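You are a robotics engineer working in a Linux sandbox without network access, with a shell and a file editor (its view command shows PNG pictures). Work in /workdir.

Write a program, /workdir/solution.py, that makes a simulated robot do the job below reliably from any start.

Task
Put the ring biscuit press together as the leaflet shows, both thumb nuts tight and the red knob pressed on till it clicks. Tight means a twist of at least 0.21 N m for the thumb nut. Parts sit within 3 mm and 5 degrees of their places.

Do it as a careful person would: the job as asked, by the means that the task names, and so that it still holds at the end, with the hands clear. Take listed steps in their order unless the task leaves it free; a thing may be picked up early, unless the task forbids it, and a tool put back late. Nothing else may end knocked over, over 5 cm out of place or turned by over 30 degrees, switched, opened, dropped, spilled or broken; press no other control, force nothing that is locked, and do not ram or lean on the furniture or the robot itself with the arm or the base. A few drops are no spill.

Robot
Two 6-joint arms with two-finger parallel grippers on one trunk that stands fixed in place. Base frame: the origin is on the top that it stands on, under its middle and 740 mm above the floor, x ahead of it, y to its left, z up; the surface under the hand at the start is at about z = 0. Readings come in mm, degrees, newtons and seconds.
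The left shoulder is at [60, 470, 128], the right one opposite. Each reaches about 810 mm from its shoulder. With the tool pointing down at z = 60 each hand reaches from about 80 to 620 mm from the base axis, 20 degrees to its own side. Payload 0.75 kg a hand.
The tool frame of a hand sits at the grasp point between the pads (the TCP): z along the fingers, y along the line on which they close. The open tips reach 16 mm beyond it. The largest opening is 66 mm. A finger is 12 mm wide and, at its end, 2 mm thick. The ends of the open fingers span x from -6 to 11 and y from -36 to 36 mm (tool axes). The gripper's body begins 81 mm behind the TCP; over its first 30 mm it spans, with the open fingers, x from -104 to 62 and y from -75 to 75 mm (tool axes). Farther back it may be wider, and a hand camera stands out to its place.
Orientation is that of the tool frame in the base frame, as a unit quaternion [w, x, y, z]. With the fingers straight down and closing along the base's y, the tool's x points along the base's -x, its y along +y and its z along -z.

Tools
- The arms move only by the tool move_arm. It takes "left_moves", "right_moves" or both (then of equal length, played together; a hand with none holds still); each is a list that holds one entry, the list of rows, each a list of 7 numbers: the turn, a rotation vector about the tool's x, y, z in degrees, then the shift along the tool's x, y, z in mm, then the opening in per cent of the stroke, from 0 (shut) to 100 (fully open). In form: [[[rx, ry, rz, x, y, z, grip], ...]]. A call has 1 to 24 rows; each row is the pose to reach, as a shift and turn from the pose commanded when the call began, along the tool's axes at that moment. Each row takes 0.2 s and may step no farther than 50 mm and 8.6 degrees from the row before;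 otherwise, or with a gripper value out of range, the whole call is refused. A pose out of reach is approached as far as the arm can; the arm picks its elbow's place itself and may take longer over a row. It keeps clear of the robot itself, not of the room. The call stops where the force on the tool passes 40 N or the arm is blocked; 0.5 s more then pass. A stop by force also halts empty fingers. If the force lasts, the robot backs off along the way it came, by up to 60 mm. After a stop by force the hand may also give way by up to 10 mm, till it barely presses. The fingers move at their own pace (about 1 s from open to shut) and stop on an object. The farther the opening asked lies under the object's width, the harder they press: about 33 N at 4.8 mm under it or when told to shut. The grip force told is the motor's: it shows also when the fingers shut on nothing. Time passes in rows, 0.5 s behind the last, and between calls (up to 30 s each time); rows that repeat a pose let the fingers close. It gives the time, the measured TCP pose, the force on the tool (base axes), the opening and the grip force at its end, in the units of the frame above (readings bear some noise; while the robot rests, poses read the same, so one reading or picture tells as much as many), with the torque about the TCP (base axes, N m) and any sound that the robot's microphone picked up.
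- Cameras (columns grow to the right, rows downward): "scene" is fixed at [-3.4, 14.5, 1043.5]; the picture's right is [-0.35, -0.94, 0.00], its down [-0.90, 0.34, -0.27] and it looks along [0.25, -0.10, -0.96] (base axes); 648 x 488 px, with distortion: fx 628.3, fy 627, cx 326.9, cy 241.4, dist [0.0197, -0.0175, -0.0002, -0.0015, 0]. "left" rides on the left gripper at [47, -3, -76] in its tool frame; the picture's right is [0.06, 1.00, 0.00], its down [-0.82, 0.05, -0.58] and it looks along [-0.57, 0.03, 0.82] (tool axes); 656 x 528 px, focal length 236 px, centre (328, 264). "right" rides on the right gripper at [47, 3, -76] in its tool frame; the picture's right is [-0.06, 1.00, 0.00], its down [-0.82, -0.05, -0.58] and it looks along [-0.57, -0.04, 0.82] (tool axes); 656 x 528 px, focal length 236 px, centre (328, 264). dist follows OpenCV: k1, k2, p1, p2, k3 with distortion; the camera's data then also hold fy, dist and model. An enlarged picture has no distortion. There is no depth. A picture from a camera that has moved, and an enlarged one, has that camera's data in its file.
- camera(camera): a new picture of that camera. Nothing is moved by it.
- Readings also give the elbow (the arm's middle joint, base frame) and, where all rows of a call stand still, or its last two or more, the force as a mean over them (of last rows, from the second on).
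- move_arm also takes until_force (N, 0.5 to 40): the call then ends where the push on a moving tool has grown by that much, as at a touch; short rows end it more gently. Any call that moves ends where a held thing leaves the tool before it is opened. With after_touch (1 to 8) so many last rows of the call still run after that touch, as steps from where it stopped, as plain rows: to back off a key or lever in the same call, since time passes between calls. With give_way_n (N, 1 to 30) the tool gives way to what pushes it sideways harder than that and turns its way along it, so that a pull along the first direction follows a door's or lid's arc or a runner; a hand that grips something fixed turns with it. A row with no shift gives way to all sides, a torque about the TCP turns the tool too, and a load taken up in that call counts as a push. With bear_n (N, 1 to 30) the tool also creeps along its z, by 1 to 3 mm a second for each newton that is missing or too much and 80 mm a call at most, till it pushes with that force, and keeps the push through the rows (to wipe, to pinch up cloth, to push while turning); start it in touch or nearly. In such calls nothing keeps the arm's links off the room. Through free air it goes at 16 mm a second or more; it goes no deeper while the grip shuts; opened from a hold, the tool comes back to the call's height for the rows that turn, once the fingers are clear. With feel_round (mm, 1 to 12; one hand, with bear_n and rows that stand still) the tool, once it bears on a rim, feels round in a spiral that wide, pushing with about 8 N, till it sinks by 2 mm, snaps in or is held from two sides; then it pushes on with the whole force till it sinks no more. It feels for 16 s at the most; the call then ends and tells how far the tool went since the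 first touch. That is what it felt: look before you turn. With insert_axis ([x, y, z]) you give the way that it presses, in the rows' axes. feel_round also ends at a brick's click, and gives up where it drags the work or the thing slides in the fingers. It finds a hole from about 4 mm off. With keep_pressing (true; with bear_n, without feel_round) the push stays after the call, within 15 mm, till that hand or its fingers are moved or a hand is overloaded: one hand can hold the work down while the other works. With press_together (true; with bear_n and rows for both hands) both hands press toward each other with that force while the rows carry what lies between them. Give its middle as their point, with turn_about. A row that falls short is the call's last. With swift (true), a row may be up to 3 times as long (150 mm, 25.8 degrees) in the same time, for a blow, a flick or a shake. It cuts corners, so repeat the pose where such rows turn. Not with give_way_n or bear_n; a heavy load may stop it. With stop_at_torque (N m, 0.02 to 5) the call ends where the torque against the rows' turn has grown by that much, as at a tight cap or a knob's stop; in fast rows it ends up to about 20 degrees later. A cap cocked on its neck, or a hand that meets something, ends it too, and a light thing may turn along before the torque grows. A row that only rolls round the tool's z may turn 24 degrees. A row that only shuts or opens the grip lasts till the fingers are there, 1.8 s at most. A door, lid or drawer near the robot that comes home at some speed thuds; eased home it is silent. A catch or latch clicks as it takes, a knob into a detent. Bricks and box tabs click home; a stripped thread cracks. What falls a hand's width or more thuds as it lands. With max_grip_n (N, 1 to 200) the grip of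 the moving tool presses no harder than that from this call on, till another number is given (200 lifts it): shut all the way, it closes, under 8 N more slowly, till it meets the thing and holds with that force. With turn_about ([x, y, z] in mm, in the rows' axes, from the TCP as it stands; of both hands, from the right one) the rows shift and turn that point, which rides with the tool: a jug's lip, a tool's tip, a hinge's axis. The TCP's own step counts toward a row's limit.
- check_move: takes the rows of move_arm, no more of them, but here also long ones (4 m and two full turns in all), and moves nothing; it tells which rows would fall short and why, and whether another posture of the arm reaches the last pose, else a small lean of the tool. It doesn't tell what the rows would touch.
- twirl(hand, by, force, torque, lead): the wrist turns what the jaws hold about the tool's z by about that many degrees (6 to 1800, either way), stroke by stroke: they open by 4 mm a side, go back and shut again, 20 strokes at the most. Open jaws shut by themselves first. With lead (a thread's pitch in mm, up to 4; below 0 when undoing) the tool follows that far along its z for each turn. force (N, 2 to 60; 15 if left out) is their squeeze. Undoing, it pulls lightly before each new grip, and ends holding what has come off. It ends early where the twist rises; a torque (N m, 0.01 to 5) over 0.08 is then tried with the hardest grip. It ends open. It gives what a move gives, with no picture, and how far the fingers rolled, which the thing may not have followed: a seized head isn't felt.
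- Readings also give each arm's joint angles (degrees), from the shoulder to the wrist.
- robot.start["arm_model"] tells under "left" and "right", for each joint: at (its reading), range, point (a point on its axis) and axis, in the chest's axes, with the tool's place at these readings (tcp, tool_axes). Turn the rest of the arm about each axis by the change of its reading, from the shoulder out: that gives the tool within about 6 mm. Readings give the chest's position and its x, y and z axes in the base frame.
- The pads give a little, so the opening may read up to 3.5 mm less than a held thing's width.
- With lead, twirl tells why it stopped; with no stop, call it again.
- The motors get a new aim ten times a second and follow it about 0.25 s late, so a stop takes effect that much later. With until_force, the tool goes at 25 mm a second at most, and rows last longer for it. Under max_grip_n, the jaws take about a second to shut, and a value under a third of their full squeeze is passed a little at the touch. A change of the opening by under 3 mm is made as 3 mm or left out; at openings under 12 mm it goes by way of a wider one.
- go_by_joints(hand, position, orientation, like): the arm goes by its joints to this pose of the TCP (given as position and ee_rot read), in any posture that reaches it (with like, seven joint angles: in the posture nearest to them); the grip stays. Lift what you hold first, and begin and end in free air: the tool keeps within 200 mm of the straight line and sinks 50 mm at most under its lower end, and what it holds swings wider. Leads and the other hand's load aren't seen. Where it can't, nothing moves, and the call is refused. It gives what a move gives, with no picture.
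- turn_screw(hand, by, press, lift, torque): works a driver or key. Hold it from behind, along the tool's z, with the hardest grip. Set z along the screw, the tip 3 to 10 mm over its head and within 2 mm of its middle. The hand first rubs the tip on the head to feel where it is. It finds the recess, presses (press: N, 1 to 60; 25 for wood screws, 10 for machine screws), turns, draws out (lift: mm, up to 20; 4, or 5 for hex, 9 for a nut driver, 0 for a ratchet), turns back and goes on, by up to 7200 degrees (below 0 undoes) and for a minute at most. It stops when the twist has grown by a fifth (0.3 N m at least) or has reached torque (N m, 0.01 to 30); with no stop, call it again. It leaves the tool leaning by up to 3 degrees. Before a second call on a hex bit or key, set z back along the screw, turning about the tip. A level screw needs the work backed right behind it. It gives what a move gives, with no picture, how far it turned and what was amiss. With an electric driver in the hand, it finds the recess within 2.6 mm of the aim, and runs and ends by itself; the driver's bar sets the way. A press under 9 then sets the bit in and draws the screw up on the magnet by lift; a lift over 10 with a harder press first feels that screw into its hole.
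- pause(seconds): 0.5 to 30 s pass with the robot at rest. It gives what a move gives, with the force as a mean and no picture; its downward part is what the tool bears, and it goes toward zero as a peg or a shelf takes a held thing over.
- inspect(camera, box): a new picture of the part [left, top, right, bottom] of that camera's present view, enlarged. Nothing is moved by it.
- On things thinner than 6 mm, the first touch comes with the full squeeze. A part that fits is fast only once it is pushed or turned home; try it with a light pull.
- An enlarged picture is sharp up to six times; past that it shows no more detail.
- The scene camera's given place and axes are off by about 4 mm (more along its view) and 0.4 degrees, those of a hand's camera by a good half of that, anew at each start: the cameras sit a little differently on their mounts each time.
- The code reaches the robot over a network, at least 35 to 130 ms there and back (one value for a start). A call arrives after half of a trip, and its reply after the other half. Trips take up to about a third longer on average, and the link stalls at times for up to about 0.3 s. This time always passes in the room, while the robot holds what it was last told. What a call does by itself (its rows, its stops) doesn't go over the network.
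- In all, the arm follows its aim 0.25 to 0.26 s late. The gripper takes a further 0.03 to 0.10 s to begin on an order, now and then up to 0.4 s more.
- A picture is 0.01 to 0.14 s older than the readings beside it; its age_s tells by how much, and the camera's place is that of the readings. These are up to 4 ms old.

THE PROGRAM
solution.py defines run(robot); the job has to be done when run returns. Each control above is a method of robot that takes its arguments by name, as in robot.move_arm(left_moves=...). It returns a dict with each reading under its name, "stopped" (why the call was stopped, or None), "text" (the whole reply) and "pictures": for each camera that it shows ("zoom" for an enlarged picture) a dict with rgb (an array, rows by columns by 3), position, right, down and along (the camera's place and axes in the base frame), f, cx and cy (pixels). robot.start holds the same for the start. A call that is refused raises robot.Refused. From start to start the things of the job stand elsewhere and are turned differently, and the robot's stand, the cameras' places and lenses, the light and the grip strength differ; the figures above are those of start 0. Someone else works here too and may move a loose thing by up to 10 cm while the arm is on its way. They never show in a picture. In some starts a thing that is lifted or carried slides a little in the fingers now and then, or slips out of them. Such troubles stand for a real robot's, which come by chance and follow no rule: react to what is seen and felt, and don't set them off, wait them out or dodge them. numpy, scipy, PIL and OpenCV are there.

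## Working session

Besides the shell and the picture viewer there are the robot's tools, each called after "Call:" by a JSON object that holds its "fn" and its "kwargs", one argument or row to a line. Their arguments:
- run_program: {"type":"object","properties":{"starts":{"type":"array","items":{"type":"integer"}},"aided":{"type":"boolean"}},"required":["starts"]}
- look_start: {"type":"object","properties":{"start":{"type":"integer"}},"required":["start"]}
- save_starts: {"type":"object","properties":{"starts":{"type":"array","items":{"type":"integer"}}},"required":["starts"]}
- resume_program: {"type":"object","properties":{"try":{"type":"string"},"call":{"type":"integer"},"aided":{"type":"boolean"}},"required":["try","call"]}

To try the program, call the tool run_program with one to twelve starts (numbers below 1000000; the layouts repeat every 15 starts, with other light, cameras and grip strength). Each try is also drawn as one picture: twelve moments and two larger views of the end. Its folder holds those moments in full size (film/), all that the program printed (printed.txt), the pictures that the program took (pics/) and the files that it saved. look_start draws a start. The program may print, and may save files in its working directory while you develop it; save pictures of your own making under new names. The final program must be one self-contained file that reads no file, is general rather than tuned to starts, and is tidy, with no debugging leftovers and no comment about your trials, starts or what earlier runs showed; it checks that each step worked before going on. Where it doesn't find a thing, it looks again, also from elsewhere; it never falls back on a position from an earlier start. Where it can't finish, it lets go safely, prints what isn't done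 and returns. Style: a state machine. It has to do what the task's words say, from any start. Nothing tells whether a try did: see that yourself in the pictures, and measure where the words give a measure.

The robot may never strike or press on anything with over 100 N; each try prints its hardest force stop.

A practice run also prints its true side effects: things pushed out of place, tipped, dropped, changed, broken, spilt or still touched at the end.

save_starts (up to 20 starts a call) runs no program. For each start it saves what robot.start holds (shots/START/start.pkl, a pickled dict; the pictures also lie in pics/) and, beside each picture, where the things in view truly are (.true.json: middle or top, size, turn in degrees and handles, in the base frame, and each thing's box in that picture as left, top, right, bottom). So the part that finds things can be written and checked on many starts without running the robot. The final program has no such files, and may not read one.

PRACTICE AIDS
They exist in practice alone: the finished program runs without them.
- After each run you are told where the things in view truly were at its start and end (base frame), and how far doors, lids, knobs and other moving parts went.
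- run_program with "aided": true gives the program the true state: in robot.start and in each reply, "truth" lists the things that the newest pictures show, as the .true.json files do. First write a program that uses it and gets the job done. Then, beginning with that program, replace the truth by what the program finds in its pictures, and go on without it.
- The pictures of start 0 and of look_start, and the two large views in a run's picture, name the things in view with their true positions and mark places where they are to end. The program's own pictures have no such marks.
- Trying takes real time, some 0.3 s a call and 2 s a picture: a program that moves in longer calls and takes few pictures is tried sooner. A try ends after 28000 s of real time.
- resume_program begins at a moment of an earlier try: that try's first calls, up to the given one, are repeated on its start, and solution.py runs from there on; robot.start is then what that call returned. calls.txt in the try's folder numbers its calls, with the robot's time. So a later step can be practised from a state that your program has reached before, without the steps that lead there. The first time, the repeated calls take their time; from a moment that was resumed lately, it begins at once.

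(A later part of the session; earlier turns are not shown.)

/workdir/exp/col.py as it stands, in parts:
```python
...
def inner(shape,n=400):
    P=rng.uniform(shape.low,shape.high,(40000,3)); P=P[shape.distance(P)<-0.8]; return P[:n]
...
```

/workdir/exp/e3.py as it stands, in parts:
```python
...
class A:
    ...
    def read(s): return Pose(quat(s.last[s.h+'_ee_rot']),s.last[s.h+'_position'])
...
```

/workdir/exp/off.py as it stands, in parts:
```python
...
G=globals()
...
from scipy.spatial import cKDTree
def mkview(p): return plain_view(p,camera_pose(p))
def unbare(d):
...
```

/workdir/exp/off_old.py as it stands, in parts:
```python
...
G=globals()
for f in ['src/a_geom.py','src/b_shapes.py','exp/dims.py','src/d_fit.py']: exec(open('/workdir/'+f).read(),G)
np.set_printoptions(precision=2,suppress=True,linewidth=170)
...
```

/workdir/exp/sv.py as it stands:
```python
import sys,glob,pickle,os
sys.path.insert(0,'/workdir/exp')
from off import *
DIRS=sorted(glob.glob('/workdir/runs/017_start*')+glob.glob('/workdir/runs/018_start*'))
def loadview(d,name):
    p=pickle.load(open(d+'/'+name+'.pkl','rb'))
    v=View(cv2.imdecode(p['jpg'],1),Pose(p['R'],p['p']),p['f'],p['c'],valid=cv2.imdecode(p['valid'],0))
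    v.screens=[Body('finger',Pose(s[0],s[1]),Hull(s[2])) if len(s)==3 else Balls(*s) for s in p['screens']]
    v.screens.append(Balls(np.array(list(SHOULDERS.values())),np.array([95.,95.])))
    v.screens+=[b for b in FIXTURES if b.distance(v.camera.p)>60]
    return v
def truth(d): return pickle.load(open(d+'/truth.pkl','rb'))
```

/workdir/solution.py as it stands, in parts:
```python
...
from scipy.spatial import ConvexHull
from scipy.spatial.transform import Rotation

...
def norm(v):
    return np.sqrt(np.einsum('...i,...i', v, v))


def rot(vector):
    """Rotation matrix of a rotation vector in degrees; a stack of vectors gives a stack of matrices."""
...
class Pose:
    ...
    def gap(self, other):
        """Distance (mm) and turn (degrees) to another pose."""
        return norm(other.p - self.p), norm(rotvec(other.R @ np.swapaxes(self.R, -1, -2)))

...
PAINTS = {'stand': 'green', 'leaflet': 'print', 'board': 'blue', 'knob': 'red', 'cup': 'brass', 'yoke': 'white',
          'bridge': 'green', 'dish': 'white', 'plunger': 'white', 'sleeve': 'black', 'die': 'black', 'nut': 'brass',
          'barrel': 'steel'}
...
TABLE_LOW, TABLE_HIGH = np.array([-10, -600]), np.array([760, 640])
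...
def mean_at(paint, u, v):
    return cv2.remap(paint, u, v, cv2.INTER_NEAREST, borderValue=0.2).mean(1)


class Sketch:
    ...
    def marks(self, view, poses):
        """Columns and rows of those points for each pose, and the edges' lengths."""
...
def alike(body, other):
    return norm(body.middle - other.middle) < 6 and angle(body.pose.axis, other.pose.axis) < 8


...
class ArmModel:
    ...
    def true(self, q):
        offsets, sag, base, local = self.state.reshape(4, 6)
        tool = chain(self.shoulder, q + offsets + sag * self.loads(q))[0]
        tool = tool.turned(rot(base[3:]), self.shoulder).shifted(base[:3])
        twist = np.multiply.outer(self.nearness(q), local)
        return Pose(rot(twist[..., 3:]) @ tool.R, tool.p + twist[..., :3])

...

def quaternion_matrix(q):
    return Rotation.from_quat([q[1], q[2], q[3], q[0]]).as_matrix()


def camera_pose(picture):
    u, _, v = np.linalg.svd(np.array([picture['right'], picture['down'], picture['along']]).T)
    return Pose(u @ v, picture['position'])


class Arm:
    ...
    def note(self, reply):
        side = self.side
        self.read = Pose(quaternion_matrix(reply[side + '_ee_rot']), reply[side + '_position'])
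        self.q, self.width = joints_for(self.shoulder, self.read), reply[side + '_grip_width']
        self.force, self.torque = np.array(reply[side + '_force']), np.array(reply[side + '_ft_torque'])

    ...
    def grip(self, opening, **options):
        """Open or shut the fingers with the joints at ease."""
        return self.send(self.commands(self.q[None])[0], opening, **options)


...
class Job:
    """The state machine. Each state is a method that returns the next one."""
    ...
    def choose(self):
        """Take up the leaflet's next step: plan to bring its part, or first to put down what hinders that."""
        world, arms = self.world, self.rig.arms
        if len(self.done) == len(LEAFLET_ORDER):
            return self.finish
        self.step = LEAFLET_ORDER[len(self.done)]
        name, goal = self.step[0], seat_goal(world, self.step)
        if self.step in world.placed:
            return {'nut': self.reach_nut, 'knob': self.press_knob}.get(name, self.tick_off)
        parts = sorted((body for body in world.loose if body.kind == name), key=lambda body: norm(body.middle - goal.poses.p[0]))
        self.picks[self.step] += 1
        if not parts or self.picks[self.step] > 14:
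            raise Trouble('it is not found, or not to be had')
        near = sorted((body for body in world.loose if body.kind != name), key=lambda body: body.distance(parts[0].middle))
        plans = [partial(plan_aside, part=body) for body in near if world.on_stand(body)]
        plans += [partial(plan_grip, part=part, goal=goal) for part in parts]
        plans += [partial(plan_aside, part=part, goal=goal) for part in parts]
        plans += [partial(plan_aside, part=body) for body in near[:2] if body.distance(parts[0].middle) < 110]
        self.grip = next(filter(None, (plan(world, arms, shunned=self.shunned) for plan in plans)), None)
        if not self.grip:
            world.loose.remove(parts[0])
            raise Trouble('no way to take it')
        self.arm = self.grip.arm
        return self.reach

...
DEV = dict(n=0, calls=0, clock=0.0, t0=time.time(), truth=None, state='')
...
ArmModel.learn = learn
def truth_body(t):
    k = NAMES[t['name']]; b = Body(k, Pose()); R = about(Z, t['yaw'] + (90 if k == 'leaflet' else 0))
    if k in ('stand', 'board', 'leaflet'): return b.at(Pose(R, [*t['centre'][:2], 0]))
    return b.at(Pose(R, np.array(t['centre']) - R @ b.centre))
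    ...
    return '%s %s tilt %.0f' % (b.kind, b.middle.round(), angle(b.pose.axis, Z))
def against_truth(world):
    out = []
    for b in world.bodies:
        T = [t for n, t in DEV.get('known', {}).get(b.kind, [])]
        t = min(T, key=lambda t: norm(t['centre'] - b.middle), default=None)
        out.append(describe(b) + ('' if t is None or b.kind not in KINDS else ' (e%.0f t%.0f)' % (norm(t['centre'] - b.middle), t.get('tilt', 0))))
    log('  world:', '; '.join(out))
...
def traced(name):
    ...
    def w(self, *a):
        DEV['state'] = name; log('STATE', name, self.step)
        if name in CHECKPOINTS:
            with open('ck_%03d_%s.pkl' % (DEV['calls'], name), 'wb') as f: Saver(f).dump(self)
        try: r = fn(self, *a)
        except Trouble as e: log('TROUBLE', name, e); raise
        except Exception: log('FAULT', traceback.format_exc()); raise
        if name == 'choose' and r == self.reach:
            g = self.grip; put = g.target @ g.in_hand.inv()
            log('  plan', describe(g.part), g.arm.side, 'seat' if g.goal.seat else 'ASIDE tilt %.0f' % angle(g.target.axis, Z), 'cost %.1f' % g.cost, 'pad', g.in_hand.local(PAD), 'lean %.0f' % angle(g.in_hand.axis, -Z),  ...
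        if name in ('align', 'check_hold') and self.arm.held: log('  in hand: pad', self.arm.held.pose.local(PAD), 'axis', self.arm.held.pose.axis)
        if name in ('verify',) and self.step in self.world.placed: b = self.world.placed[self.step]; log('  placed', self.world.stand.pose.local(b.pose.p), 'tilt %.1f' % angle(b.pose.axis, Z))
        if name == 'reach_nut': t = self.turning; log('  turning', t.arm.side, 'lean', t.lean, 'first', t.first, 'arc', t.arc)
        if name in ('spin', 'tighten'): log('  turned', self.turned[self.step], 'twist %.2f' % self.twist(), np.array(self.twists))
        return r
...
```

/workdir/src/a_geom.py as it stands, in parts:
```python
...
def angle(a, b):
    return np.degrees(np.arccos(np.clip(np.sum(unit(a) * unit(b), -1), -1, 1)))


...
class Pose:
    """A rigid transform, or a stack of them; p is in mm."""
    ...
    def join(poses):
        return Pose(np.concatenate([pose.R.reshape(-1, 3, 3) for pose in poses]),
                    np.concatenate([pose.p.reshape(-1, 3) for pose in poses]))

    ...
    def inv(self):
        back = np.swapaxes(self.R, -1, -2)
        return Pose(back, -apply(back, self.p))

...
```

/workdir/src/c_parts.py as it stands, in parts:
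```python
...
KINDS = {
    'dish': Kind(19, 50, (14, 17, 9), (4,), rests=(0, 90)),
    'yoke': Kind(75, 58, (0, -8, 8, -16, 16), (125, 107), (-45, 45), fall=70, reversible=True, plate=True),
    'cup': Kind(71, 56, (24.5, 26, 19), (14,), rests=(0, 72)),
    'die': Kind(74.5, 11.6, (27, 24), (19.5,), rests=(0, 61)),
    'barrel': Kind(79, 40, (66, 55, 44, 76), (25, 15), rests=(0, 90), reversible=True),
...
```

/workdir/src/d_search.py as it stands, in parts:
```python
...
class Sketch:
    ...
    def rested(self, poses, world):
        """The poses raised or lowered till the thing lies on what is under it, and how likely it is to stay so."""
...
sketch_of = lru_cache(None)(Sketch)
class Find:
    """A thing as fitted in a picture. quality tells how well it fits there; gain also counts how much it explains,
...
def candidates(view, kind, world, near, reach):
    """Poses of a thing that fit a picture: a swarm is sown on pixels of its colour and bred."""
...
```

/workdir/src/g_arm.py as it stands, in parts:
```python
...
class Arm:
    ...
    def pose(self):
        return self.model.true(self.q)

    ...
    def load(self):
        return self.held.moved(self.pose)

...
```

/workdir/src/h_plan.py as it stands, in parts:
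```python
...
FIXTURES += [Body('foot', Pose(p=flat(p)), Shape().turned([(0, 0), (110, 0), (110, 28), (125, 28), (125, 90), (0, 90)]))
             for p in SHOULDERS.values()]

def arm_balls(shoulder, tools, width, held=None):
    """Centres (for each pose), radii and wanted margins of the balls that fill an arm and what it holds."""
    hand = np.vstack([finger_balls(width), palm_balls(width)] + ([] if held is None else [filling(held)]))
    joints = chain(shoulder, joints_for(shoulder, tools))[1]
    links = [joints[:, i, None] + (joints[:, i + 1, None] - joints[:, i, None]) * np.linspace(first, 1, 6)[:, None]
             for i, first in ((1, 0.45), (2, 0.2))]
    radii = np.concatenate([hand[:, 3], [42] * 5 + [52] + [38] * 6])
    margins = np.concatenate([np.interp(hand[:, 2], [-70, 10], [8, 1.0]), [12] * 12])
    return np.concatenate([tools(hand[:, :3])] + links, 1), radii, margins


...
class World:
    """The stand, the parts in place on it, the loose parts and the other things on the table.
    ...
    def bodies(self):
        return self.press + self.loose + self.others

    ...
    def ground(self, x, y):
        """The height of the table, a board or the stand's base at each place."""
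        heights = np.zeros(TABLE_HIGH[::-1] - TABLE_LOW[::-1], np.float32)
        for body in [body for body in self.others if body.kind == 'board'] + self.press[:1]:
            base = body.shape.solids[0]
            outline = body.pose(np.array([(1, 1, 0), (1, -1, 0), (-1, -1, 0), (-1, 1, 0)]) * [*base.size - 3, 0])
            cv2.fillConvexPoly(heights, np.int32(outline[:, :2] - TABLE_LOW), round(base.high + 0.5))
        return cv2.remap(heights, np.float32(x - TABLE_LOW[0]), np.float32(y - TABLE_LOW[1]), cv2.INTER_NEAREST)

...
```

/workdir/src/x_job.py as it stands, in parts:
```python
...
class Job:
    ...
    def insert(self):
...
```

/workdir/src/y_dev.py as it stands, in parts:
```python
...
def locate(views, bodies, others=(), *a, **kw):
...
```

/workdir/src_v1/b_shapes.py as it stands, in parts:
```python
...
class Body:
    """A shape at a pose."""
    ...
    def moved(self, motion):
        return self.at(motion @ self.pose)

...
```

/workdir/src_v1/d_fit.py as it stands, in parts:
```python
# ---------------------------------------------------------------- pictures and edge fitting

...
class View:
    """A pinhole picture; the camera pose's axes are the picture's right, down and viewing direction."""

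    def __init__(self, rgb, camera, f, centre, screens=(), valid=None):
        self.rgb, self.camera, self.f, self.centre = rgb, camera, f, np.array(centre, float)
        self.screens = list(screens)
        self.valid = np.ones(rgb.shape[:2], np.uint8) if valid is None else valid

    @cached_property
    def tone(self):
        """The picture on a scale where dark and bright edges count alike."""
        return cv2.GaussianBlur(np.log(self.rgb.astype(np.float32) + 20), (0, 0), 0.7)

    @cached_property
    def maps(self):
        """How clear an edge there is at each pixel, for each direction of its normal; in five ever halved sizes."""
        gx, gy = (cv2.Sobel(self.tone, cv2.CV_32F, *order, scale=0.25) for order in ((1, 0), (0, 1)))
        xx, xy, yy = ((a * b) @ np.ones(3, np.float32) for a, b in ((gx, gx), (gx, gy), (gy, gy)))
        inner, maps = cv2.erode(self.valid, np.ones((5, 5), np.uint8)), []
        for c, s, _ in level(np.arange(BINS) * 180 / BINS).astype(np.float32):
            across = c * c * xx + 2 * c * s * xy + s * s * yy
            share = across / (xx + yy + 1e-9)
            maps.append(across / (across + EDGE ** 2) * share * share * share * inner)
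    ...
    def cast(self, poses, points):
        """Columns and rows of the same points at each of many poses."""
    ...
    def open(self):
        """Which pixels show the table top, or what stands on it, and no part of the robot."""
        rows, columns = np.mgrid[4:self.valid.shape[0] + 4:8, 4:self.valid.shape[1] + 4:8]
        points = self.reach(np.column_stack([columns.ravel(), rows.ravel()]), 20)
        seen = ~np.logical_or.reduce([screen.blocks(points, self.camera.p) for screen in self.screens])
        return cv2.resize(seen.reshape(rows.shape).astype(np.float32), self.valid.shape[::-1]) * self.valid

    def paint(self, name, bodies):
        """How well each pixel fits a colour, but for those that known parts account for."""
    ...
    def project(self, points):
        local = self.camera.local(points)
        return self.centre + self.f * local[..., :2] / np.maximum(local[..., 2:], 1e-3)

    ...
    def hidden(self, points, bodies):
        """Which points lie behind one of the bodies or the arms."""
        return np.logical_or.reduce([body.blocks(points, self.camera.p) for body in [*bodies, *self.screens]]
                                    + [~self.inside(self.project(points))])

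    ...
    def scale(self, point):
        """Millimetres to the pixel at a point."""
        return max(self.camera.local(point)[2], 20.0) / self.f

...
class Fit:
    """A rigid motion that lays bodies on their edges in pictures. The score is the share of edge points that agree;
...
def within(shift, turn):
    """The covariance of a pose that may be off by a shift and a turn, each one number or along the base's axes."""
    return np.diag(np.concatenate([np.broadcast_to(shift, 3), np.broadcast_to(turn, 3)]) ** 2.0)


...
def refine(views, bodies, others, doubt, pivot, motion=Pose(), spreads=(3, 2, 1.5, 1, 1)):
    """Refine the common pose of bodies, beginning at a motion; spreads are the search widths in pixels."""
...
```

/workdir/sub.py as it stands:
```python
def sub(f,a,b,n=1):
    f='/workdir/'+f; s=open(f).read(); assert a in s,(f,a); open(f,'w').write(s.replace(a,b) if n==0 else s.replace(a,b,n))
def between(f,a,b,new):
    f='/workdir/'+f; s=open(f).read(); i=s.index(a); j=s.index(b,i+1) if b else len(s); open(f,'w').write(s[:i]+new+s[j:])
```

View /workdir/view/m.png

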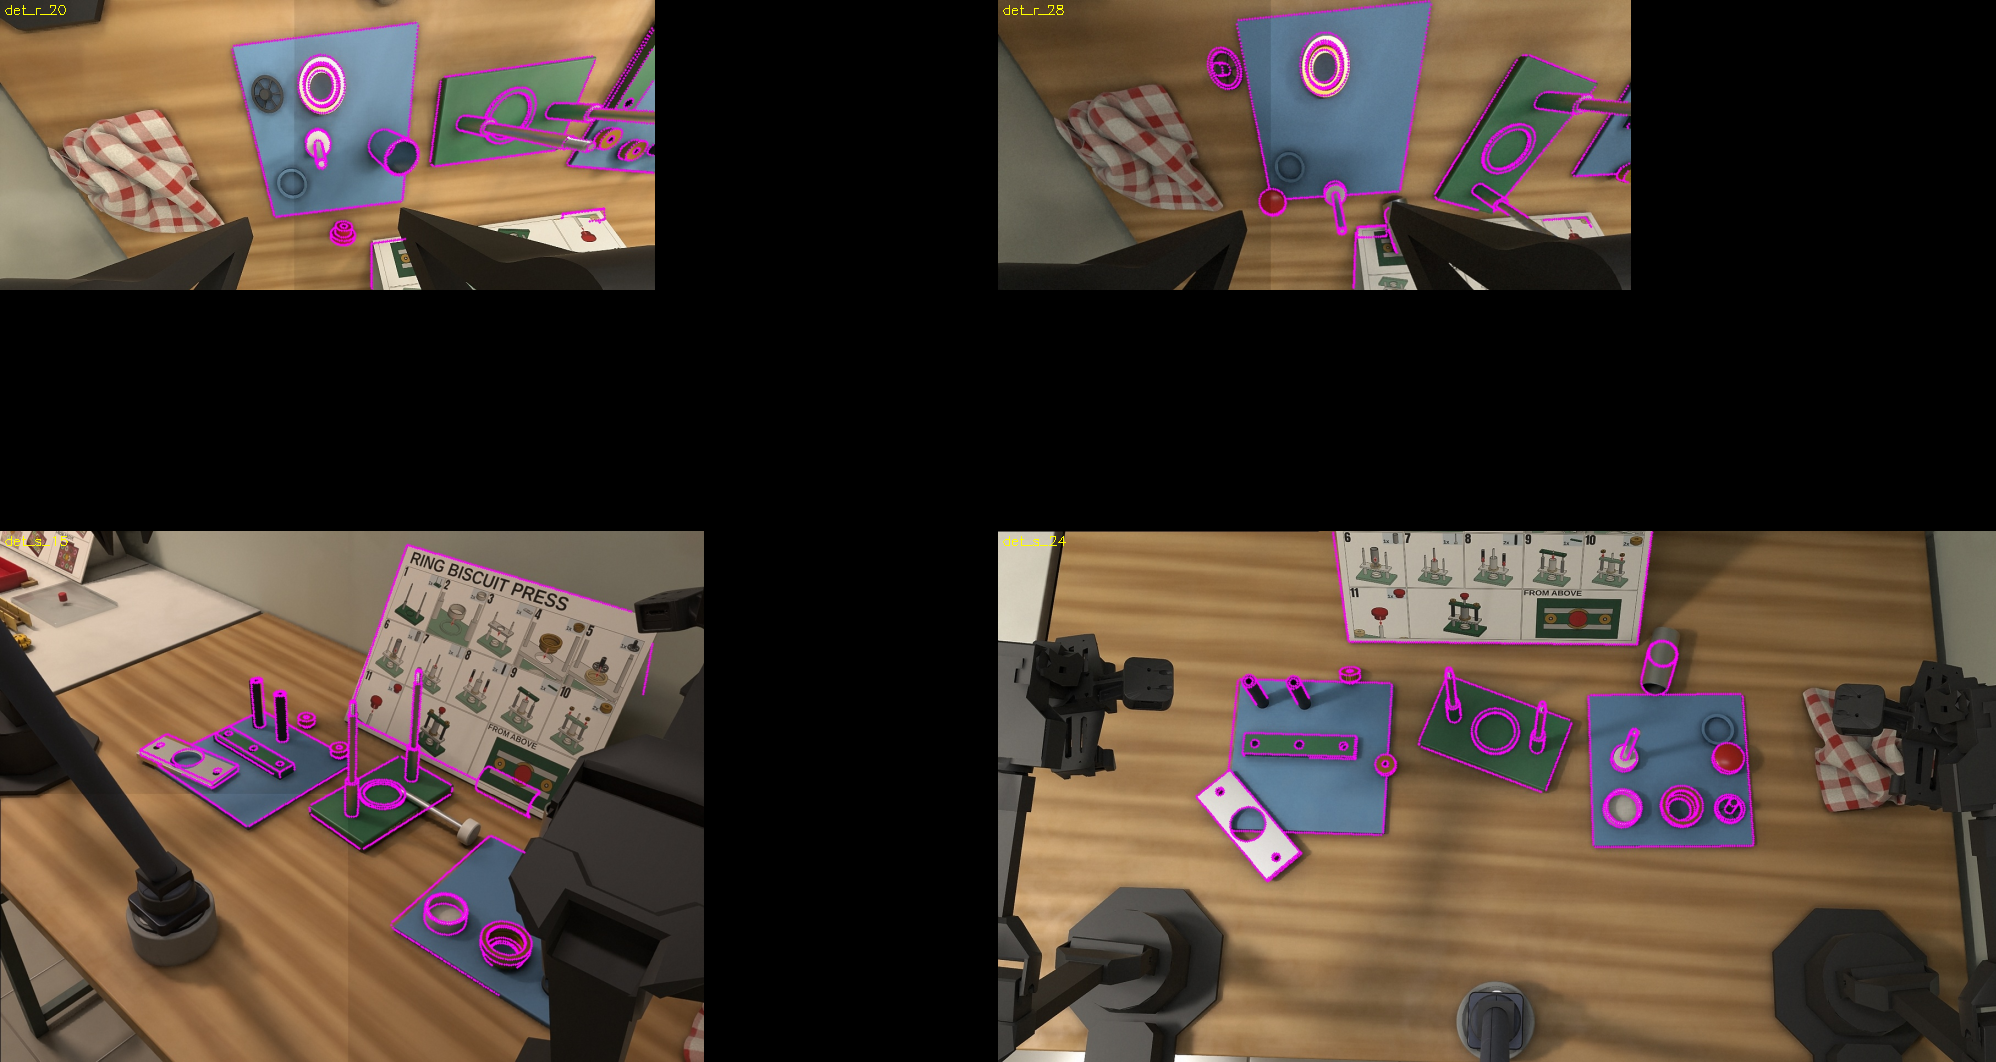

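```bash
cd /workdir && export OMP_NUM_THREADS=1 OPENBLAS_NUM_THREADS=1; cat > exp/d1.py <<'E'
import sys; sys.path.insert(0,'/workdir/exp')
from sv import *
def world_of(n,without=()):
    w=World()
    for k,R,p in pickle.load(open('/workdir/worlds/%d.pkl'%(n%15),'rb')):
        b=Body(k,Pose(R,p))
        if k in without: continue
        if k=='stand': w.stand=b
        else: (w.loose if k in KINDS else w.others).append(b)
    return w
def views_of(n,w):
    d=[d for d in DIRS if int(d[-2:])==n][0]; V=[loadview(d,n) for n in ('scene','left_b','right_b')]
    for v in V[1:]:
        f=locate([v],[w.stand]+[b for b in w.others if b.kind=='board'],[],within(10,1),w.stand.middle)
        m=f.motion.inv(); v.camera=m@v.camera
        v.screens=[s.moved(m) if isinstance(s,Body) and s.kind=='finger' else s for s in v.screens]
    return V,truth(d)
if __name__=='__main__':
  for a in sys.argv[1:]:
    n,k,*wo=a.split(':'); n=int(n); w=world_of(n,[k]+wo); V,T=views_of(n,w); print(a,[(t['centre'],t['tilt']) for t in T.get(k,[])])
    doubt=within((4,4,3),5)
    for v,name in zip(V,'slr'):
        for b in candidates(v,k,w,None,np.inf):
            f=Find(v,b,w,refine([v],[b],w.bodies,doubt,b.middle,spreads=(2.5,1.5,1)))
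            if f.gain>-0.3:
                fs=[Find(u,f.body,w,locate([u],[f.body],w.bodies,doubt)) for u in V if u is not v]
                print('  ',name,f.body.middle,'tilt %.0f q %.2f g %.2f'%(angle(f.body.pose.axis,Z),f.quality,f.gain),'odds %.2f'%sketch_of(k).rested(Pose.join([f.body.pose]),w)[1][0],['q %.2f g %.2f'%(x.quality,x.gain) for x in fs])
E
python exp/d1.py 20:dish:die:barrel 28:dish:barrel 15:plunger:barrel 24:barrel
```

```text
20:dish:die:barrel [([153.0, -106.0, 9.0], 0)]
   s [ 152.07 -104.23   10.81] tilt 2 q 0.80 g 3.61 odds 1.00 ['q 0.00 g 0.00', 'q 0.00 g 0.00']
   s [ 152.23 -104.3     9.78] tilt 179 q 0.84 g 2.57 odds 0.90 ['q 0.00 g 0.00', 'q 0.00 g 0.00']
   s [ 151.5  -105.99   17.63] tilt 21 q 0.51 g 0.39 odds 0.65 ['q 0.00 g 0.00', 'q 0.00 g 0.00']
   s [484.3  181.61  26.23] tilt 115 q 0.47 g 0.93 odds 0.90 ['q 0.59 g 1.44', 'q 0.00 g 0.00']
   s [ 150.99 -102.85   16.85] tilt 19 q 0.55 g 0.40 odds 0.62 ['q 0.00 g 0.00', 'q 0.00 g 0.00']
   s [ 150.64 -104.3    16.43] tilt 19 q 0.51 g 0.01 odds 0.55 ['q 0.00 g 0.00', 'q 0.00 g 0.00']
   l [483.14 176.38  25.89] tilt 121 q 0.41 g 0.56 odds 0.90 ['q 0.28 g -0.14', 'q 0.00 g 0.00']
   l [595.41 312.4   25.91] tilt 83 q 0.00 g 0.00 odds 0.89 ['q 0.00 g 0.00', 'q 0.00 g 0.00']
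   l [482.54 223.37  25.97] tilt 120 q 0.37 g 0.40 odds 0.90 ['q 0.00 g -1.50', 'q 0.82 g 2.33']
   l [482.48 247.07  25.84] tilt 120 q 0.53 g 1.14 odds 0.90 ['q 0.20 g -0.49', 'q 0.71 g 1.96']
   l [484.26 121.88  25.  ] tilt 120 q 0.67 g 1.81 odds 0.90 ['q 0.28 g -0.16', 'q 0.00 g 0.00']
   l [591.69 311.68  25.17] tilt 97 q 0.26 g 0.30 odds 0.90 ['q 0.00 g 0.00', 'q 0.00 g 0.00']
   l [483.37 162.43  25.99] tilt 59 q 0.34 g -0.04 odds 0.77 ['q 0.00 g -1.77', 'q 0.00 g 0.00']
   r [342.59 -82.77  19.39] tilt 8 q 0.46 g 0.91 odds 0.91 ['q 0.00 g -1.92', 'q 0.00 g -1.57']
   r [ 300.7  -516.15   24.7 ] tilt 48 q 0.41 g 0.21 odds 0.76 ['q 0.18 g -1.00', 'q 0.00 g 0.00']
   r [ 290.56 -504.25   25.92] tilt 67 q 0.30 g 0.09 odds 0.87 ['q 0.08 g -1.02', 'q 0.00 g 0.00']
   r [ 309.4  -456.79   25.58] tilt 124 q 0.54 g 1.23 odds 0.87 ['q 0.28 g -0.13', 'q 0.00 g 0.00']
   r [ 378.33 -437.45   26.47] tilt 67 q 0.60 g 1.39 odds 0.84 ['q 0.46 g 0.71', 'q 0.00 g 0.00']
   r [ 314.6  -463.62   26.08] tilt 58 q 0.36 g 0.03 odds 0.79 ['q 0.12 g -1.23', 'q 0.00 g 0.00']
28:dish:barrel [([153.0, -101.0, 9.0], 0)]
   s [ 146.58 -102.82    8.73] tilt 0 q 0.81 g 3.81 odds 1.00 ['q 0.00 g 0.00', 'q 0.00 g 0.00']
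   s [454.04 -82.95  24.57] tilt 96 q 0.68 g 2.10 odds 0.90 ['q 0.06 g -0.31', 'q 0.00 g 0.00']
   s [ 146.19 -103.09    9.65] tilt 180 q 0.74 g 2.21 odds 0.90 ['q 0.00 g 0.00', 'q 0.00 g 0.00']
   s [ 138.05 -110.07   26.15] tilt 70 q 0.49 g 1.04 odds 0.87 ['q 0.00 g 0.00', 'q 0.00 g 0.00']
   s [ 140.4  -107.57   24.49] tilt 51 q 0.41 g 0.06 odds 0.70 ['q 0.00 g 0.00', 'q 0.00 g 0.00']
   s [463.77 -78.86  26.15] tilt 84 q 0.29 g -0.13 odds 0.90 ['q 0.00 g 0.00', 'q 0.00 g 0.00']
   s [464.03 135.85  24.02] tilt 133 q 0.41 g 0.21 odds 0.76 ['q 0.18 g -0.72', 'q 0.00 g 0.00']
   l [468.86 143.73  25.75] tilt 121 q 0.45 g 0.67 odds 0.87 ['q 0.57 g 0.98', 'q 0.00 g 0.00']
   l [470.86 167.06  26.01] tilt 120 q 0.46 g 0.78 odds 0.89 ['q 0.52 g 0.71', 'q 0.00 g 0.00']
   l [470.51 220.36  26.12] tilt 120 q 0.54 g 1.14 odds 0.88 ['q 0.51 g 0.64', 'q 0.74 g 2.04']
   l [470.69 187.18  26.08] tilt 120 q 0.52 g 1.09 odds 0.90 ['q 0.53 g 0.82', 'q 0.79 g 2.30']
   l [471.36 123.59  25.93] tilt 60 q 0.38 g 0.21 odds 0.76 ['q 0.24 g -0.44', 'q 0.00 g 0.00']
   l [435.36 -79.34  26.62] tilt 116 q 0.19 g -0.26 odds 0.90 ['q 0.10 g -1.01', 'q 0.00 g -0.63']
   l [470.85 158.75  26.04] tilt 60 q 0.26 g -0.24 odds 0.79 ['q 0.15 g -0.83', 'q 0.48 g 0.76']
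   r [ 472.72 -117.58   26.19] tilt 121 q 0.64 g 1.64 odds 0.88 ['q 0.34 g 0.09', 'q 0.00 g 0.00']
   r [ 277.65 -397.95   25.16] tilt 118 q 0.61 g 1.74 odds 0.90 ['q 0.13 g -0.98', 'q 0.00 g 0.00']
   r [ 340.72 -527.78   23.65] tilt 45 q 0.44 g 0.21 odds 0.72 ['q 0.00 g 0.00', 'q 0.00 g 0.00']
   r [ 303.89 -455.76   25.05] tilt 125 q 0.36 g 0.38 odds 0.88 ['q 0.00 g 0.00', 'q 0.00 g 0.00']
   r [ 368.98 -509.86   24.7 ] tilt 49 q 0.40 g 0.15 odds 0.71 ['q 0.00 g 0.00', 'q 0.00 g 0.00']
   r [ 264.67 -415.49   25.02] tilt 89 q 0.26 g 0.25 odds 0.90 ['q 0.16 g -0.63', 'q 0.00 g 0.00']
   r [ 396.2  -437.18   26.19] tilt 116 q 0.23 g 0.11 odds 0.87 ['q 0.07 g -1.31', 'q 0.00 g 0.00']
15:plunger:barrel [([371.0, -97.0, 23.0], 84)]
   s [388.51 -91.33  20.96] tilt 85 q 0.53 g 0.06 odds 0.55 ['q 0.00 g 0.00', 'q 0.48 g -0.10']
   s [531.21   9.67  62.07] tilt 35 q 0.27 g 0.01 odds 0.90 ['q 0.29 g -0.06', 'q 0.24 g -0.19']
   l [525.19  13.96  62.78] tilt 32 q 0.36 g 0.27 odds 0.90 ['q 0.21 g -0.53', 'q 0.21 g -0.53']
   l [ 520.33 -112.71   59.96] tilt 38 q 0.28 g -0.01 odds 0.90 ['q 0.19 g -0.68', 'q 0.38 g 0.39']
   l [494.19  89.55  12.93] tilt 92 q 0.34 g 0.14 odds 0.90 ['q 0.00 g -1.48', 'q 0.00 g 0.00']
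   l [ 583.85 -229.25   13.84] tilt 93 q 0.00 g 0.00 odds 0.90 ['q 0.00 g 0.00', 'q 0.00 g -1.16']
   l [ 618.78 -309.61   65.84] tilt 23 q 0.29 g 0.38 odds 0.90 ['q 0.00 g 0.00', 'q 0.00 g -1.70']
   l [ 513.49 -172.22   63.11] tilt 31 q 0.30 g -0.06 odds 0.90 ['q 0.26 g -0.29', 'q 0.24 g -0.44']
   r [387.   -90.27  21.23] tilt 85 q 0.45 g -0.22 odds 0.55 ['q 0.54 g 0.10', 'q 0.00 g 0.00']
   r [ 355.08 -112.91   53.62] tilt 49 q 0.37 g -0.28 odds 0.64 ['q 0.33 g -0.56', 'q 0.00 g 0.00']
   r [528.76  -0.2   60.81] tilt 38 q 0.24 g -0.09 odds 0.90 ['q 0.20 g -0.58', 'q 0.23 g -0.18']
   r [ 522.94 -164.22   59.47] tilt 39 q 0.30 g -0.07 odds 0.90 ['q 0.34 g 0.16', 'q 0.34 g 0.16']
   r [-0.54 23.23 11.53] tilt 95 q 0.24 g 0.23 odds 0.90 ['q 0.00 g 0.00', 'q 0.12 g -0.75']
24:barrel [([509.0, -221.0, 20.0], 90)]
   s [ 359.28 -290.65   56.09] tilt 24 q 0.37 g 0.33 odds 0.90 ['q 0.00 g 0.00', 'q 0.17 g -0.78']
   s [ 498.64 -212.55   45.65] tilt 175 q 0.38 g 0.67 odds 1.00 ['q 0.00 g 0.00', 'q 0.19 g -0.55']
   s [ 489.59 -210.02   47.1 ] tilt 11 q 0.39 g 0.60 odds 0.94 ['q 0.00 g 0.00', 'q 0.12 g -1.04']
   s [ 368.11 -274.66   52.54] tilt 1 q 0.25 g -0.22 odds 1.00 ['q 0.00 g 0.00', 'q 0.09 g -1.25']
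   s [ 330.74 -488.72   20.6 ] tilt 89 q 0.37 g 0.36 odds 0.90 ['q 0.00 g 0.00', 'q 0.29 g -0.66']
   s [ 395.64 -525.49   48.18] tilt 157 q 0.21 g 0.27 odds 0.90 ['q 0.00 g 0.00', 'q 0.18 g -0.45']
   l [353.51 325.63  43.52] tilt 66 q 0.53 g 0.09 odds 0.55 ['q 0.55 g 0.17', 'q 0.00 g 0.00']
   l [523.93 193.22  29.85] tilt 75 q 0.43 g 0.70 odds 0.90 ['q 0.35 g 0.22', 'q 0.00 g 0.00']
   l [474.99 217.41  44.34] tilt 2 q 0.28 g -0.03 odds 1.00 ['q 0.02 g -1.71', 'q 0.00 g 0.00']
   l [479.69  75.19  46.22] tilt 9 q 0.17 g -0.27 odds 0.97 ['q 0.07 g -1.39', 'q 0.00 g 0.00']
   l [500.95 217.82  48.  ] tilt 25 q 0.46 g 0.78 odds 0.90 ['q 0.08 g -1.41', 'q 0.00 g 0.00']
   r [ 469.23 -214.05   46.73] tilt 10 q 0.41 g 0.73 odds 0.96 ['q 0.35 g 0.47', 'q 0.00 g 0.00']
   r [ 332.19 -500.71   20.5 ] tilt 91 q 0.45 g 0.81 odds 0.90 ['q 0.33 g 0.12', 'q 0.00 g 0.00']
   r [ 302.94 -465.38   45.54] tilt 4 q 0.34 g 0.43 odds 1.00 ['q 0.29 g 0.06', 'q 0.00 g 0.00']
   r [ 472.02 -210.59   45.65] tilt 175 q 0.37 g 0.58 odds 1.00 ['q 0.33 g 0.34', 'q 0.00 g 0.00']
   r [ 302.88 -461.85   45.13] tilt 178 q 0.31 g 0.23 odds 1.00 ['q 0.31 g 0.17', 'q 0.00 g 0.00']
   r [ 301.96 -462.75   48.44] tilt 20 q 0.36 g 0.31 odds 0.90 ['q 0.31 g -0.03', 'q 0.00 g 0.00']
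```

```bash
cd /workdir && export OMP_NUM_THREADS=1 OPENBLAS_NUM_THREADS=1; python - <<'E'
from sub import *
sub('src/h_plan.py',"""        return cv2.remap(heights,""","""        if self.stand:
            cv2.circle(heights, np.int32(self.stand.pose.p[:2] - TABLE_LOW), 30, 23, 8)
        return cv2.remap(heights,""")
sub('src/d_fit.py',"""    @cached_property
    def paints(self):""","""    @cached_property
    def clutter(self):
        \"\"\"How thickly edges lie round each pixel.\"\"\"
        return cv2.blur(self.maps[0].max(0), (9, 9))

    @cached_property
    def paints(self):""")
E
cat > exp/feat.py <<'E'
import sys; sys.path.insert(0,'/workdir/exp')
from d1 import *
import off
ORDER=['stand','leaflet','board','board','knob','cup','yoke','bridge','dish','plunger','sleeve','sleeve','die','nut','nut','barrel']
rows=[]
def label(b,T):
    t=min(T.get(b.kind,[]),key=lambda t:norm(t['centre']-b.middle),default=None)
    if t is None: return 999,0
    tl=angle(b.pose.axis,Z); tt=t.get('tilt',0)
    if KINDS[b.kind].reversible: tl=min(tl,180-tl); tt=min(tt,180-tt)
    return norm((t['centre']-b.middle)[:2]),abs(tl-tt)
def feats(view,body,world,fit):
    body=body.moved(fit.motion); sketch,poses=sketch_of(body.kind),Pose.join([body.pose])
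    seen=sketch.inner[~view.hidden(body.pose(sketch.inner),world.bodies)]
    if len(seen)<=4 or not fit.count: return None
    paint,(u,v,lengths)=view.paint(PAINTS[body.kind],world.bodies),sketch.marks(view,poses)
    shown=fit.count*max(5*view.scale(body.middle),0.5)/(lengths[0]*body.radius)
    cu,cv_=view.project(body.middle)
    return dict(score=fit.score,count=fit.count,shown=shown,inside=mean_at(paint,*view.cast(poses,seen))[0],outside=mean_at(paint,u[:,128:],v[:,128:])[0],odds=sketch.rested(poses,world)[1][0],
      clut=mean_at(view.clutter,u[:,128:],v[:,128:])[0],clut2=mean_at(view.clutter,np.float32(cu+1.4*(u[:,128:]-cu)),np.float32(cv_+1.4*(v[:,128:]-cv_)))[0],scale=view.scale(body.middle),middle=body.middle,tilt=angle(body.pose.axis,Z))
for n in map(int,sys.argv[2:]):
    w0=world_of(n); V,T=views_of(n,w0); doubt=within((4,4,3),5)
    w=world_of(n,KINDS)
    for k in dict.fromkeys(ORDER[4:]):
        done=[]
        for v,name in zip(V,'slr'):
            for b in candidates(v,k,w,None,np.inf):
                fit=refine([v],[b],w.bodies,doubt,b.middle,spreads=(2.5,1.5,1)); f=Find(v,b,w,fit)
                if f.gain<-0.4 or f.quality<0.2 or any(alike(f.body,o) for o in done): continue
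                done.append(f.body)
                fs=[feats(v,b,w,fit)]+[feats(u,f.body,w,locate([u],[f.body],w.bodies,doubt)) for u in V if u is not v]
                rows.append(dict(n=n,kind=k,view=name,label=label(f.body,T),fs=fs))
        w.loose+=[b for b in w0.loose if b.kind==k and label(b,T)[0]<27]
    pickle.dump(rows,open(sys.argv[1],'wb'))
E
(python exp/feat.py /tmp/f1.pkl 15 16 17 18 19 20 > /tmp/f1.txt 2>&1 & python exp/feat.py /tmp/f2.pkl 21 23 24 25 26 28 > /tmp/f2.txt 2>&1 &) ; cat > exp/mock.py <<'E'
# kinematic dry run with faked vision: python exp/mock.py LAYOUT...
import sys,os,pickle,json,time,glob,types
D='/tmp/mock%s'%os.environ.get('MOCKD','')
os.makedirs(D,exist_ok=True); os.chdir(D)
for f in glob.glob('*'): os.remove(f)
mod=types.ModuleType('sol'); sys.modules['sol']=mod; G=mod.__dict__
exec(compile(open('/workdir/solution.py').read(),'/workdir/solution.py','exec'),G)
globals().update({k:G[k] for k in('np','Pose','rot','rotvec','Rotation','quaternion_matrix','camera_pose','KINDS','Fit','norm','joints_for','SHOULDERS','Body','Z','DEV','Job')})
class Mock:
    class Refused(Exception): pass
    def __init__(s,n):
        s.start=pickle.load(open(f'/workdir/shots/{n}/start.pkl','rb'))
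        s.t=0; s.pics=0; s.n=n
        if os.path.exists(f'/workdir/worlds/{n}.pkl'): s.B=[Body(k,Pose(R,p)) for k,R,p in pickle.load(open(f'/workdir/worlds/{n}.pkl','rb'))]
        else:
            T=[]
            for c in('scene','left','right'):
                for t in json.load(open(f'/workdir/shots/{n}/pics/000_{c}.true.json'))['things']:
                    if t['name'] in G['NAMES'] and not any(t['centre']==u['centre'] for u in T): T.append(t)
            s.B=[G['truth_body'](t) for t in T]
        s.P={h:Pose(quaternion_matrix(s.start[h+'_ee_rot']),s.start[h+'_position']) for h in('left','right')}; s.w={h:66. for h in s.P}
        s.M={h:s.P[h].inv()@camera_pose(s.start['pictures'][h]) for h in s.P}
    def reply(s):
        r=dict(stopped=None,text='',clock=s.t); job=DEV['job']
        for h,P in s.P.items():
            q=Rotation.from_matrix(P.R).as_quat(); r.update({h+'_position':list(P.p),h+'_ee_rot':[q[3],*q[:3]],h+'_grip_width':s.w[h],h+'_force':[0,0,0],h+'_ft_torque':[0,0,0.3*(DEV['state']=='tighten')]})
        if DEV['state']=='press_knob': r['heard']='snap'
        return r
    def move_arm(s,left_moves=None,right_moves=None,swift=False,**kw):
        for h,m in(('left',left_moves),('right',right_moves)):
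            if not m: continue
            rows=m[0]; assert 1<=len(rows)<=24; last=Pose(); k=3 if swift else 1
            for r in rows:
                T=Pose(rot(r[:3]),r[3:6]); d,a=last.gap(T); last=T
                assert d<=50*k and a<=8.6*k,(d,a)
            s.P[h]=s.P[h]@last; w=rows[-1][6]*0.66; job=DEV['job']
            s.w[h]=w if w>0 else 27 if DEV['state'] in('spin','tighten') else KINDS[job.grip.part.kind].width
            s.t+=0.2*len(rows)+0.6
        return s.reply()
    def inspect(s,camera,box):
        p=dict(s.start['pictures'][camera]); s.pics+=1
        if camera!='scene':
            C=s.P[camera]@s.M[camera]; p.update(position=C.p,right=C.R[:,0],down=C.R[:,1],along=C.R[:,2])
        return dict(pictures=dict(zoom=p))
fake=lambda views,bodies,*a,**k:Fit(Pose(),0.8,300,np.eye(6)*0.1,bodies[0].middle)
G['locate']=G['refine']=fake; G['Arm'].PLAY=np.full(6,1e-3)
G['weigh']=lambda views,body,*a,**k:types.SimpleNamespace(body=body,quality=0.9,gain=3)
G['CHECKPOINTS']=('choose',)
def find_stand(self,views):
    self.world.stand=self.world.stand or [b for b in m.B if b.kind=='stand'][0]; return True
def take_stock(self,views):
    if not self.world.others:
        self.world.loose=[b for b in m.B if b.kind in KINDS]; self.world.others=[b for b in m.B if b.kind in('board','leaflet')]; G['against_truth'](self.world)
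Job.find_stand=find_stand; Job.take_stock=take_stock
_init=Job.__init__
def init(self,r): DEV['job']=self; _init(self,r)
Job.__init__=init
if os.environ.get('MOCKX'): exec(open(os.environ['MOCKX']).read(),G)
for n in sys.argv[1:]:
    m=Mock(int(n)); t=time.process_time(); DEV.update(calls=0); G['log']('START',n); G['run'](m); print('start',n,'sim %.0f pics %d calls %d cpu %.0f'%(m.t,m.pics,DEV['calls'],time.process_time()-t),'done',len(DEV['job'].done),flush=True)
E
./build.sh dev; timeout 500 python exp/mock.py 7; grep -v -E "move [lr]|STATE|turned" /tmp/mock/log.txt | cut -c1-260 | head -70
```

```text
A nut is tight: the twist was read as 0.30 N m.
A nut is tight: the twist was read as 0.30 N m.
The press is put together.
start 7 sim 508 pics 108 calls 345 cpu 55 done 12
[0 0s 0] START 7
[22 15s 2]   world: stand [313.  26. 100.] tilt 0; dish [ 247. -160.   17.] tilt 0; yoke [207. 344.  13.] tilt 0; cup [ 247. -240.   20.] tilt 0; die [ 112. -151.   15.] tilt 0; barrel [ 408. -226.   52.] tilt 0; plunger [ 272. -338.   72.] tilt 0; sleeve [387
[22 15s 6]   plan dish [ 247. -160.   17.] tilt 0 right seat cost 2.0 pad [ 0.  0. 17.] lean 52 pick q [ 83.  26. 110. -48.  77. 139.] put q [ 80.  41.  79. -60.  64. 109.] at [313.  26.  19.]
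[33 32s 8]   in hand: pad [-0.01 -0.   17.01] axis [-0.79  0.   -0.61]
[36 35s 10]   in hand: pad [-0.01 -0.   17.01] axis [-0.79  0.   -0.61]
[38 38s 10]   gate 4 offset [0. 0. 0.] height -3.0 True
[42 40s 11]   placed [ 0.  0. 19.] tilt 0.0
[42 40s 12]   plan yoke [207. 344.  13.] tilt 0 left seat cost 4.5 pad [-0.    0.   10.73] lean 8 pick q [-43. -10. 144.   3.  53.  15.] put q [ -59.   28.   76.   -4.   70. -148.] at [313.  26.  75.]
[54 56s 15]   in hand: pad [ 0.01 -0.   10.73] axis [ 0.13 -0.   -0.99]
[58 63s 17]   in hand: pad [ 0.01 -0.   10.73] axis [ 0.13 -0.   -0.99]
[60 66s 17]   gate 125 offset [0. 0. 0.] height 118.0 True
[62 69s 17]   gate 107 offset [0. 0. 0.] height 100.0 True
[67 76s 17]   placed [ 0.  0. 75.] tilt 0.0
[67 76s 20]   plan cup [ 247. -240.   20.] tilt 0 right seat cost 1.8 pad [ 0.  0. 26.] lean 45 pick q [ 80.  -0. 144. -66.  50. 131.] put q [ 78.  35.  73. -48.  68.  94.] at [313.  26.  71.]
[78 95s 23]   in hand: pad [-0.   -0.   26.01] axis [-0.71  0.   -0.71]
[81 99s 25]   in hand: pad [-0.   -0.   26.01] axis [-0.71  0.   -0.71]
[83 102s 25]   gate 14 offset [0. 0. 0.] height 7.0 True
[88 105s 25]   placed [ 0.  0. 71.] tilt 0.0
[88 105s 26]   plan die [ 112. -151.   15.] tilt 0 right seat cost 0.4 pad [-0.  0. 27.] lean 30 pick q [ 95.  -3. 140. -48.  31.  89.] put q [ 73.  35.  65. -30.  72.  80.] at [313.   26.   74.5]
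[97 115s 28]   in hand: pad [ 0.01 -0.   27.01] axis [-0.5   0.   -0.87]
[100 119s 29]   in hand: pad [ 0.01 -0.   27.01] axis [-0.5   0.   -0.87]
[102 122s 30]   gate 19.5 offset [ 0. -0.  0.] height 12.5 True
[107 126s 30]   placed [ 0.   0.  74.5] tilt 0.0
[107 126s 31]   plan barrel [ 408. -226.   52.] tilt 0 right seat cost 0.1 pad [-0.  0. 66.] lean 30 pick q [ 41.   4. 119. -25.  31.  45.] put q [ 60.  21.  80.  10.  50. -20.] at [313.  26.  79.]
[118 144s 35]   in hand: pad [-0.01 -0.   66.  ] axis [-0.5  -0.   -0.87]
[121 148s 37]   in hand: pad [-0.01 -0.   66.  ] axis [-0.5  -0.   -0.87]
[123 151s 37]   gate 25 offset [ 0. -0.  0.] height 18.0 True
[125 154s 37]   gate 15 offset [0. 0. 0.] height 8.0 True
[130 158s 37]   placed [ 0.  0. 79.] tilt 0.0
[130 158s 38]   plan plunger [ 272. -338.   72.] tilt 0 right seat cost 0.2 pad [-0.  0. 85.] lean 30 pick q [ 10. -25. 145.  35.  52. -85.] put q [63. 19. 74. -1. 56.  3.] at [313.   26.  104.5]
[139 169s 39]   in hand: pad [-0.    0.   85.01] axis [-0.5  -0.   -0.87]
[142 173s 41]   in hand: pad [-0.    0.   85.01] axis [-0.5  -0.   -0.87]
[144 176s 41]   gate 62.5 offset [-0. -0.  0.] height 55.5 True
[149 181s 41]   placed [  0.    0.  104.5] tilt 0.0
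[149 181s 42]   plan sleeve [386. 288.  51.] tilt 0 left seat cost 0.1 pad [-0.  0. 68.] lean 23 pick q [-29.  -3. 126.  -1.  35.   2.] put q [-56.   6.  98.  -1.  53.   3.] at [311.92  87.99  85.  ]
[159 194s 44]   in hand: pad [ 0.01 -0.   68.01] axis [-0.38  0.   -0.92]
[162 197s 46]   in hand: pad [ 0.01 -0.   68.01] axis [-0.38  0.   -0.92]
[164 200s 46]   gate 115 offset [0. 0. 0.] height 108.0 True
[166 203s 46]   gate 97 offset [0. 0. 0.] height 90.0 True
[171 209s 46]   placed [-62.   0.  85.] tilt 0.0
[171 209s 47]   plan sleeve [387. 348.  51.] tilt 0 left seat cost 0.8 pad [-0.  0. 68.] lean 38 pick q [ -8. -10. 139. -50.  29.  77.] put q [-74.  29.  69.  35.  66. -71.] at [314.08 -35.99  85.  ]
[181 223s 50]   in hand: pad [-0.01 -0.   68.  ] axis [-0.61 -0.   -0.79]
[184 227s 52]   in hand: pad [-0.01 -0.   68.  ] axis [-0.61 -0.   -0.79]
[186 230s 52]   gate 115 offset [0. 0. 0.] height 108.0 True
[188 233s 52]   gate 97 offset [0. 0. 0.] height 90.0 True
[193 239s 53]   placed [62. -0. 85.] tilt 0.0
[193 239s 53]   plan bridge [305. 283.  14.] tilt 0 left seat cost 0.3 pad [ 0.    0.   11.38] lean 15 pick q [-29.   1. 133. -20.  42.  78.] put q [-57.  22.  68.  -8.  77.  33.] at [313.  26. 170.]
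[204 257s 56]   in hand: pad [-0.   -0.   11.39] axis [-0.26  0.   -0.97]
[207 262s 58]   in hand: pad [-0.   -0.   11.39] axis [-0.26  0.   -0.97]
[209 265s 58]   gate 62.5 offset [ 0. -0.  0.] height 55.5 True
[211 268s 58]   gate 30 offset [0. 0. 0.] height 23.0 True
[213 271s 58]   gate 12 offset [0. 0. 0.] height 5.0 True
[218 274s 59]   placed [  0.   0. 170.] tilt 0.0
[218 274s 59]   plan nut [301. 173.  16.] tilt 0 left seat cost 0.1 pad [-0.  0. 12.] lean 23 pick q [-56.   6. 127.  21.  28. -43.] put q [-56.   4.  91.  -1.  62.   3.] at [311.92  87.99 189.  ]
[227 285s 61]   in hand: pad [-0.01  0.   12.  ] axis [-0.38  0.   -0.92]
[230 288s 62]   in hand: pad [-0.01  0.   12.  ] axis [-0.38  0.   -0.92]
[232 291s 62]   gate 11 offset [0. 0. 0.] height 4.0 True
[237 294s 63]   placed [-62.   0. 189.] tilt 0.0
[241 307s 66]   turning left lean 0 first -300.0 arc 240.0
[266 366s 68]   plan nut [221. 177.  16.] tilt 0 left seat cost 0.2 pad [-0.  0. 12.] lean 23 pick q [-70.   0. 135.  29.  30. -63.] put q [-62.  28.  57.  -5.  74.  13.] at [314.08 -35.99 189.  ]
[277 384s 70]   in hand: pad [ 0.01  0.   12.01] axis [-0.38 -0.   -0.92]
[280 388s 72]   in hand: pad [ 0.01  0.   12.01] axis [-0.38 -0.   -0.92]
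[282 391s 72]   gate 11 offset [0. 0. 0.] height 4.0 True
[287 394s 73]   placed [ 62.  -0. 189.] tilt 0.0
[292 406s 75]   turning right lean 0 first -180.0 arc 240.0
[317 465s 77]   plan knob [ 325. -193.   24.] tilt 0 right seat cost 0.2 pad [ 0.  0. 21.] lean 30 pick q [ 56.   5. 129. -43.  29.  76.] put q [63. 20. 64. -1. 67.  3.] at [313.  26. 222.]
[328 483s 80]   in hand: pad [-0.01 -0.   21.  ] axis [-0.5  -0.   -0.87]
[331 487s 82]   in hand: pad [-0.01 -0.   21.  ] axis [-0.5  -0.   -0.87]
[333 490s 83]   gate 10.5 offset [ 0. -0.  0.] height 3.5 True
[338 493s 83]   placed [  0.   0. 222.] tilt 0.0
```

```bash
cd /workdir && export OMP_NUM_THREADS=1 OPENBLAS_NUM_THREADS=1; for i in $(seq 55); do pgrep -f feat.py >/dev/null || break; sleep 10; done; cat /tmp/f1.txt /tmp/f2.txt; pgrep -f feat.py; ls -la /tmp/f?.pkl
```

```text
-rw-r--r-- 1 agent agent 383590 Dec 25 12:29 /tmp/f1.pkl
-rw-r--r-- 1 agent agent 453938 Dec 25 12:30 /tmp/f2.pkl
```

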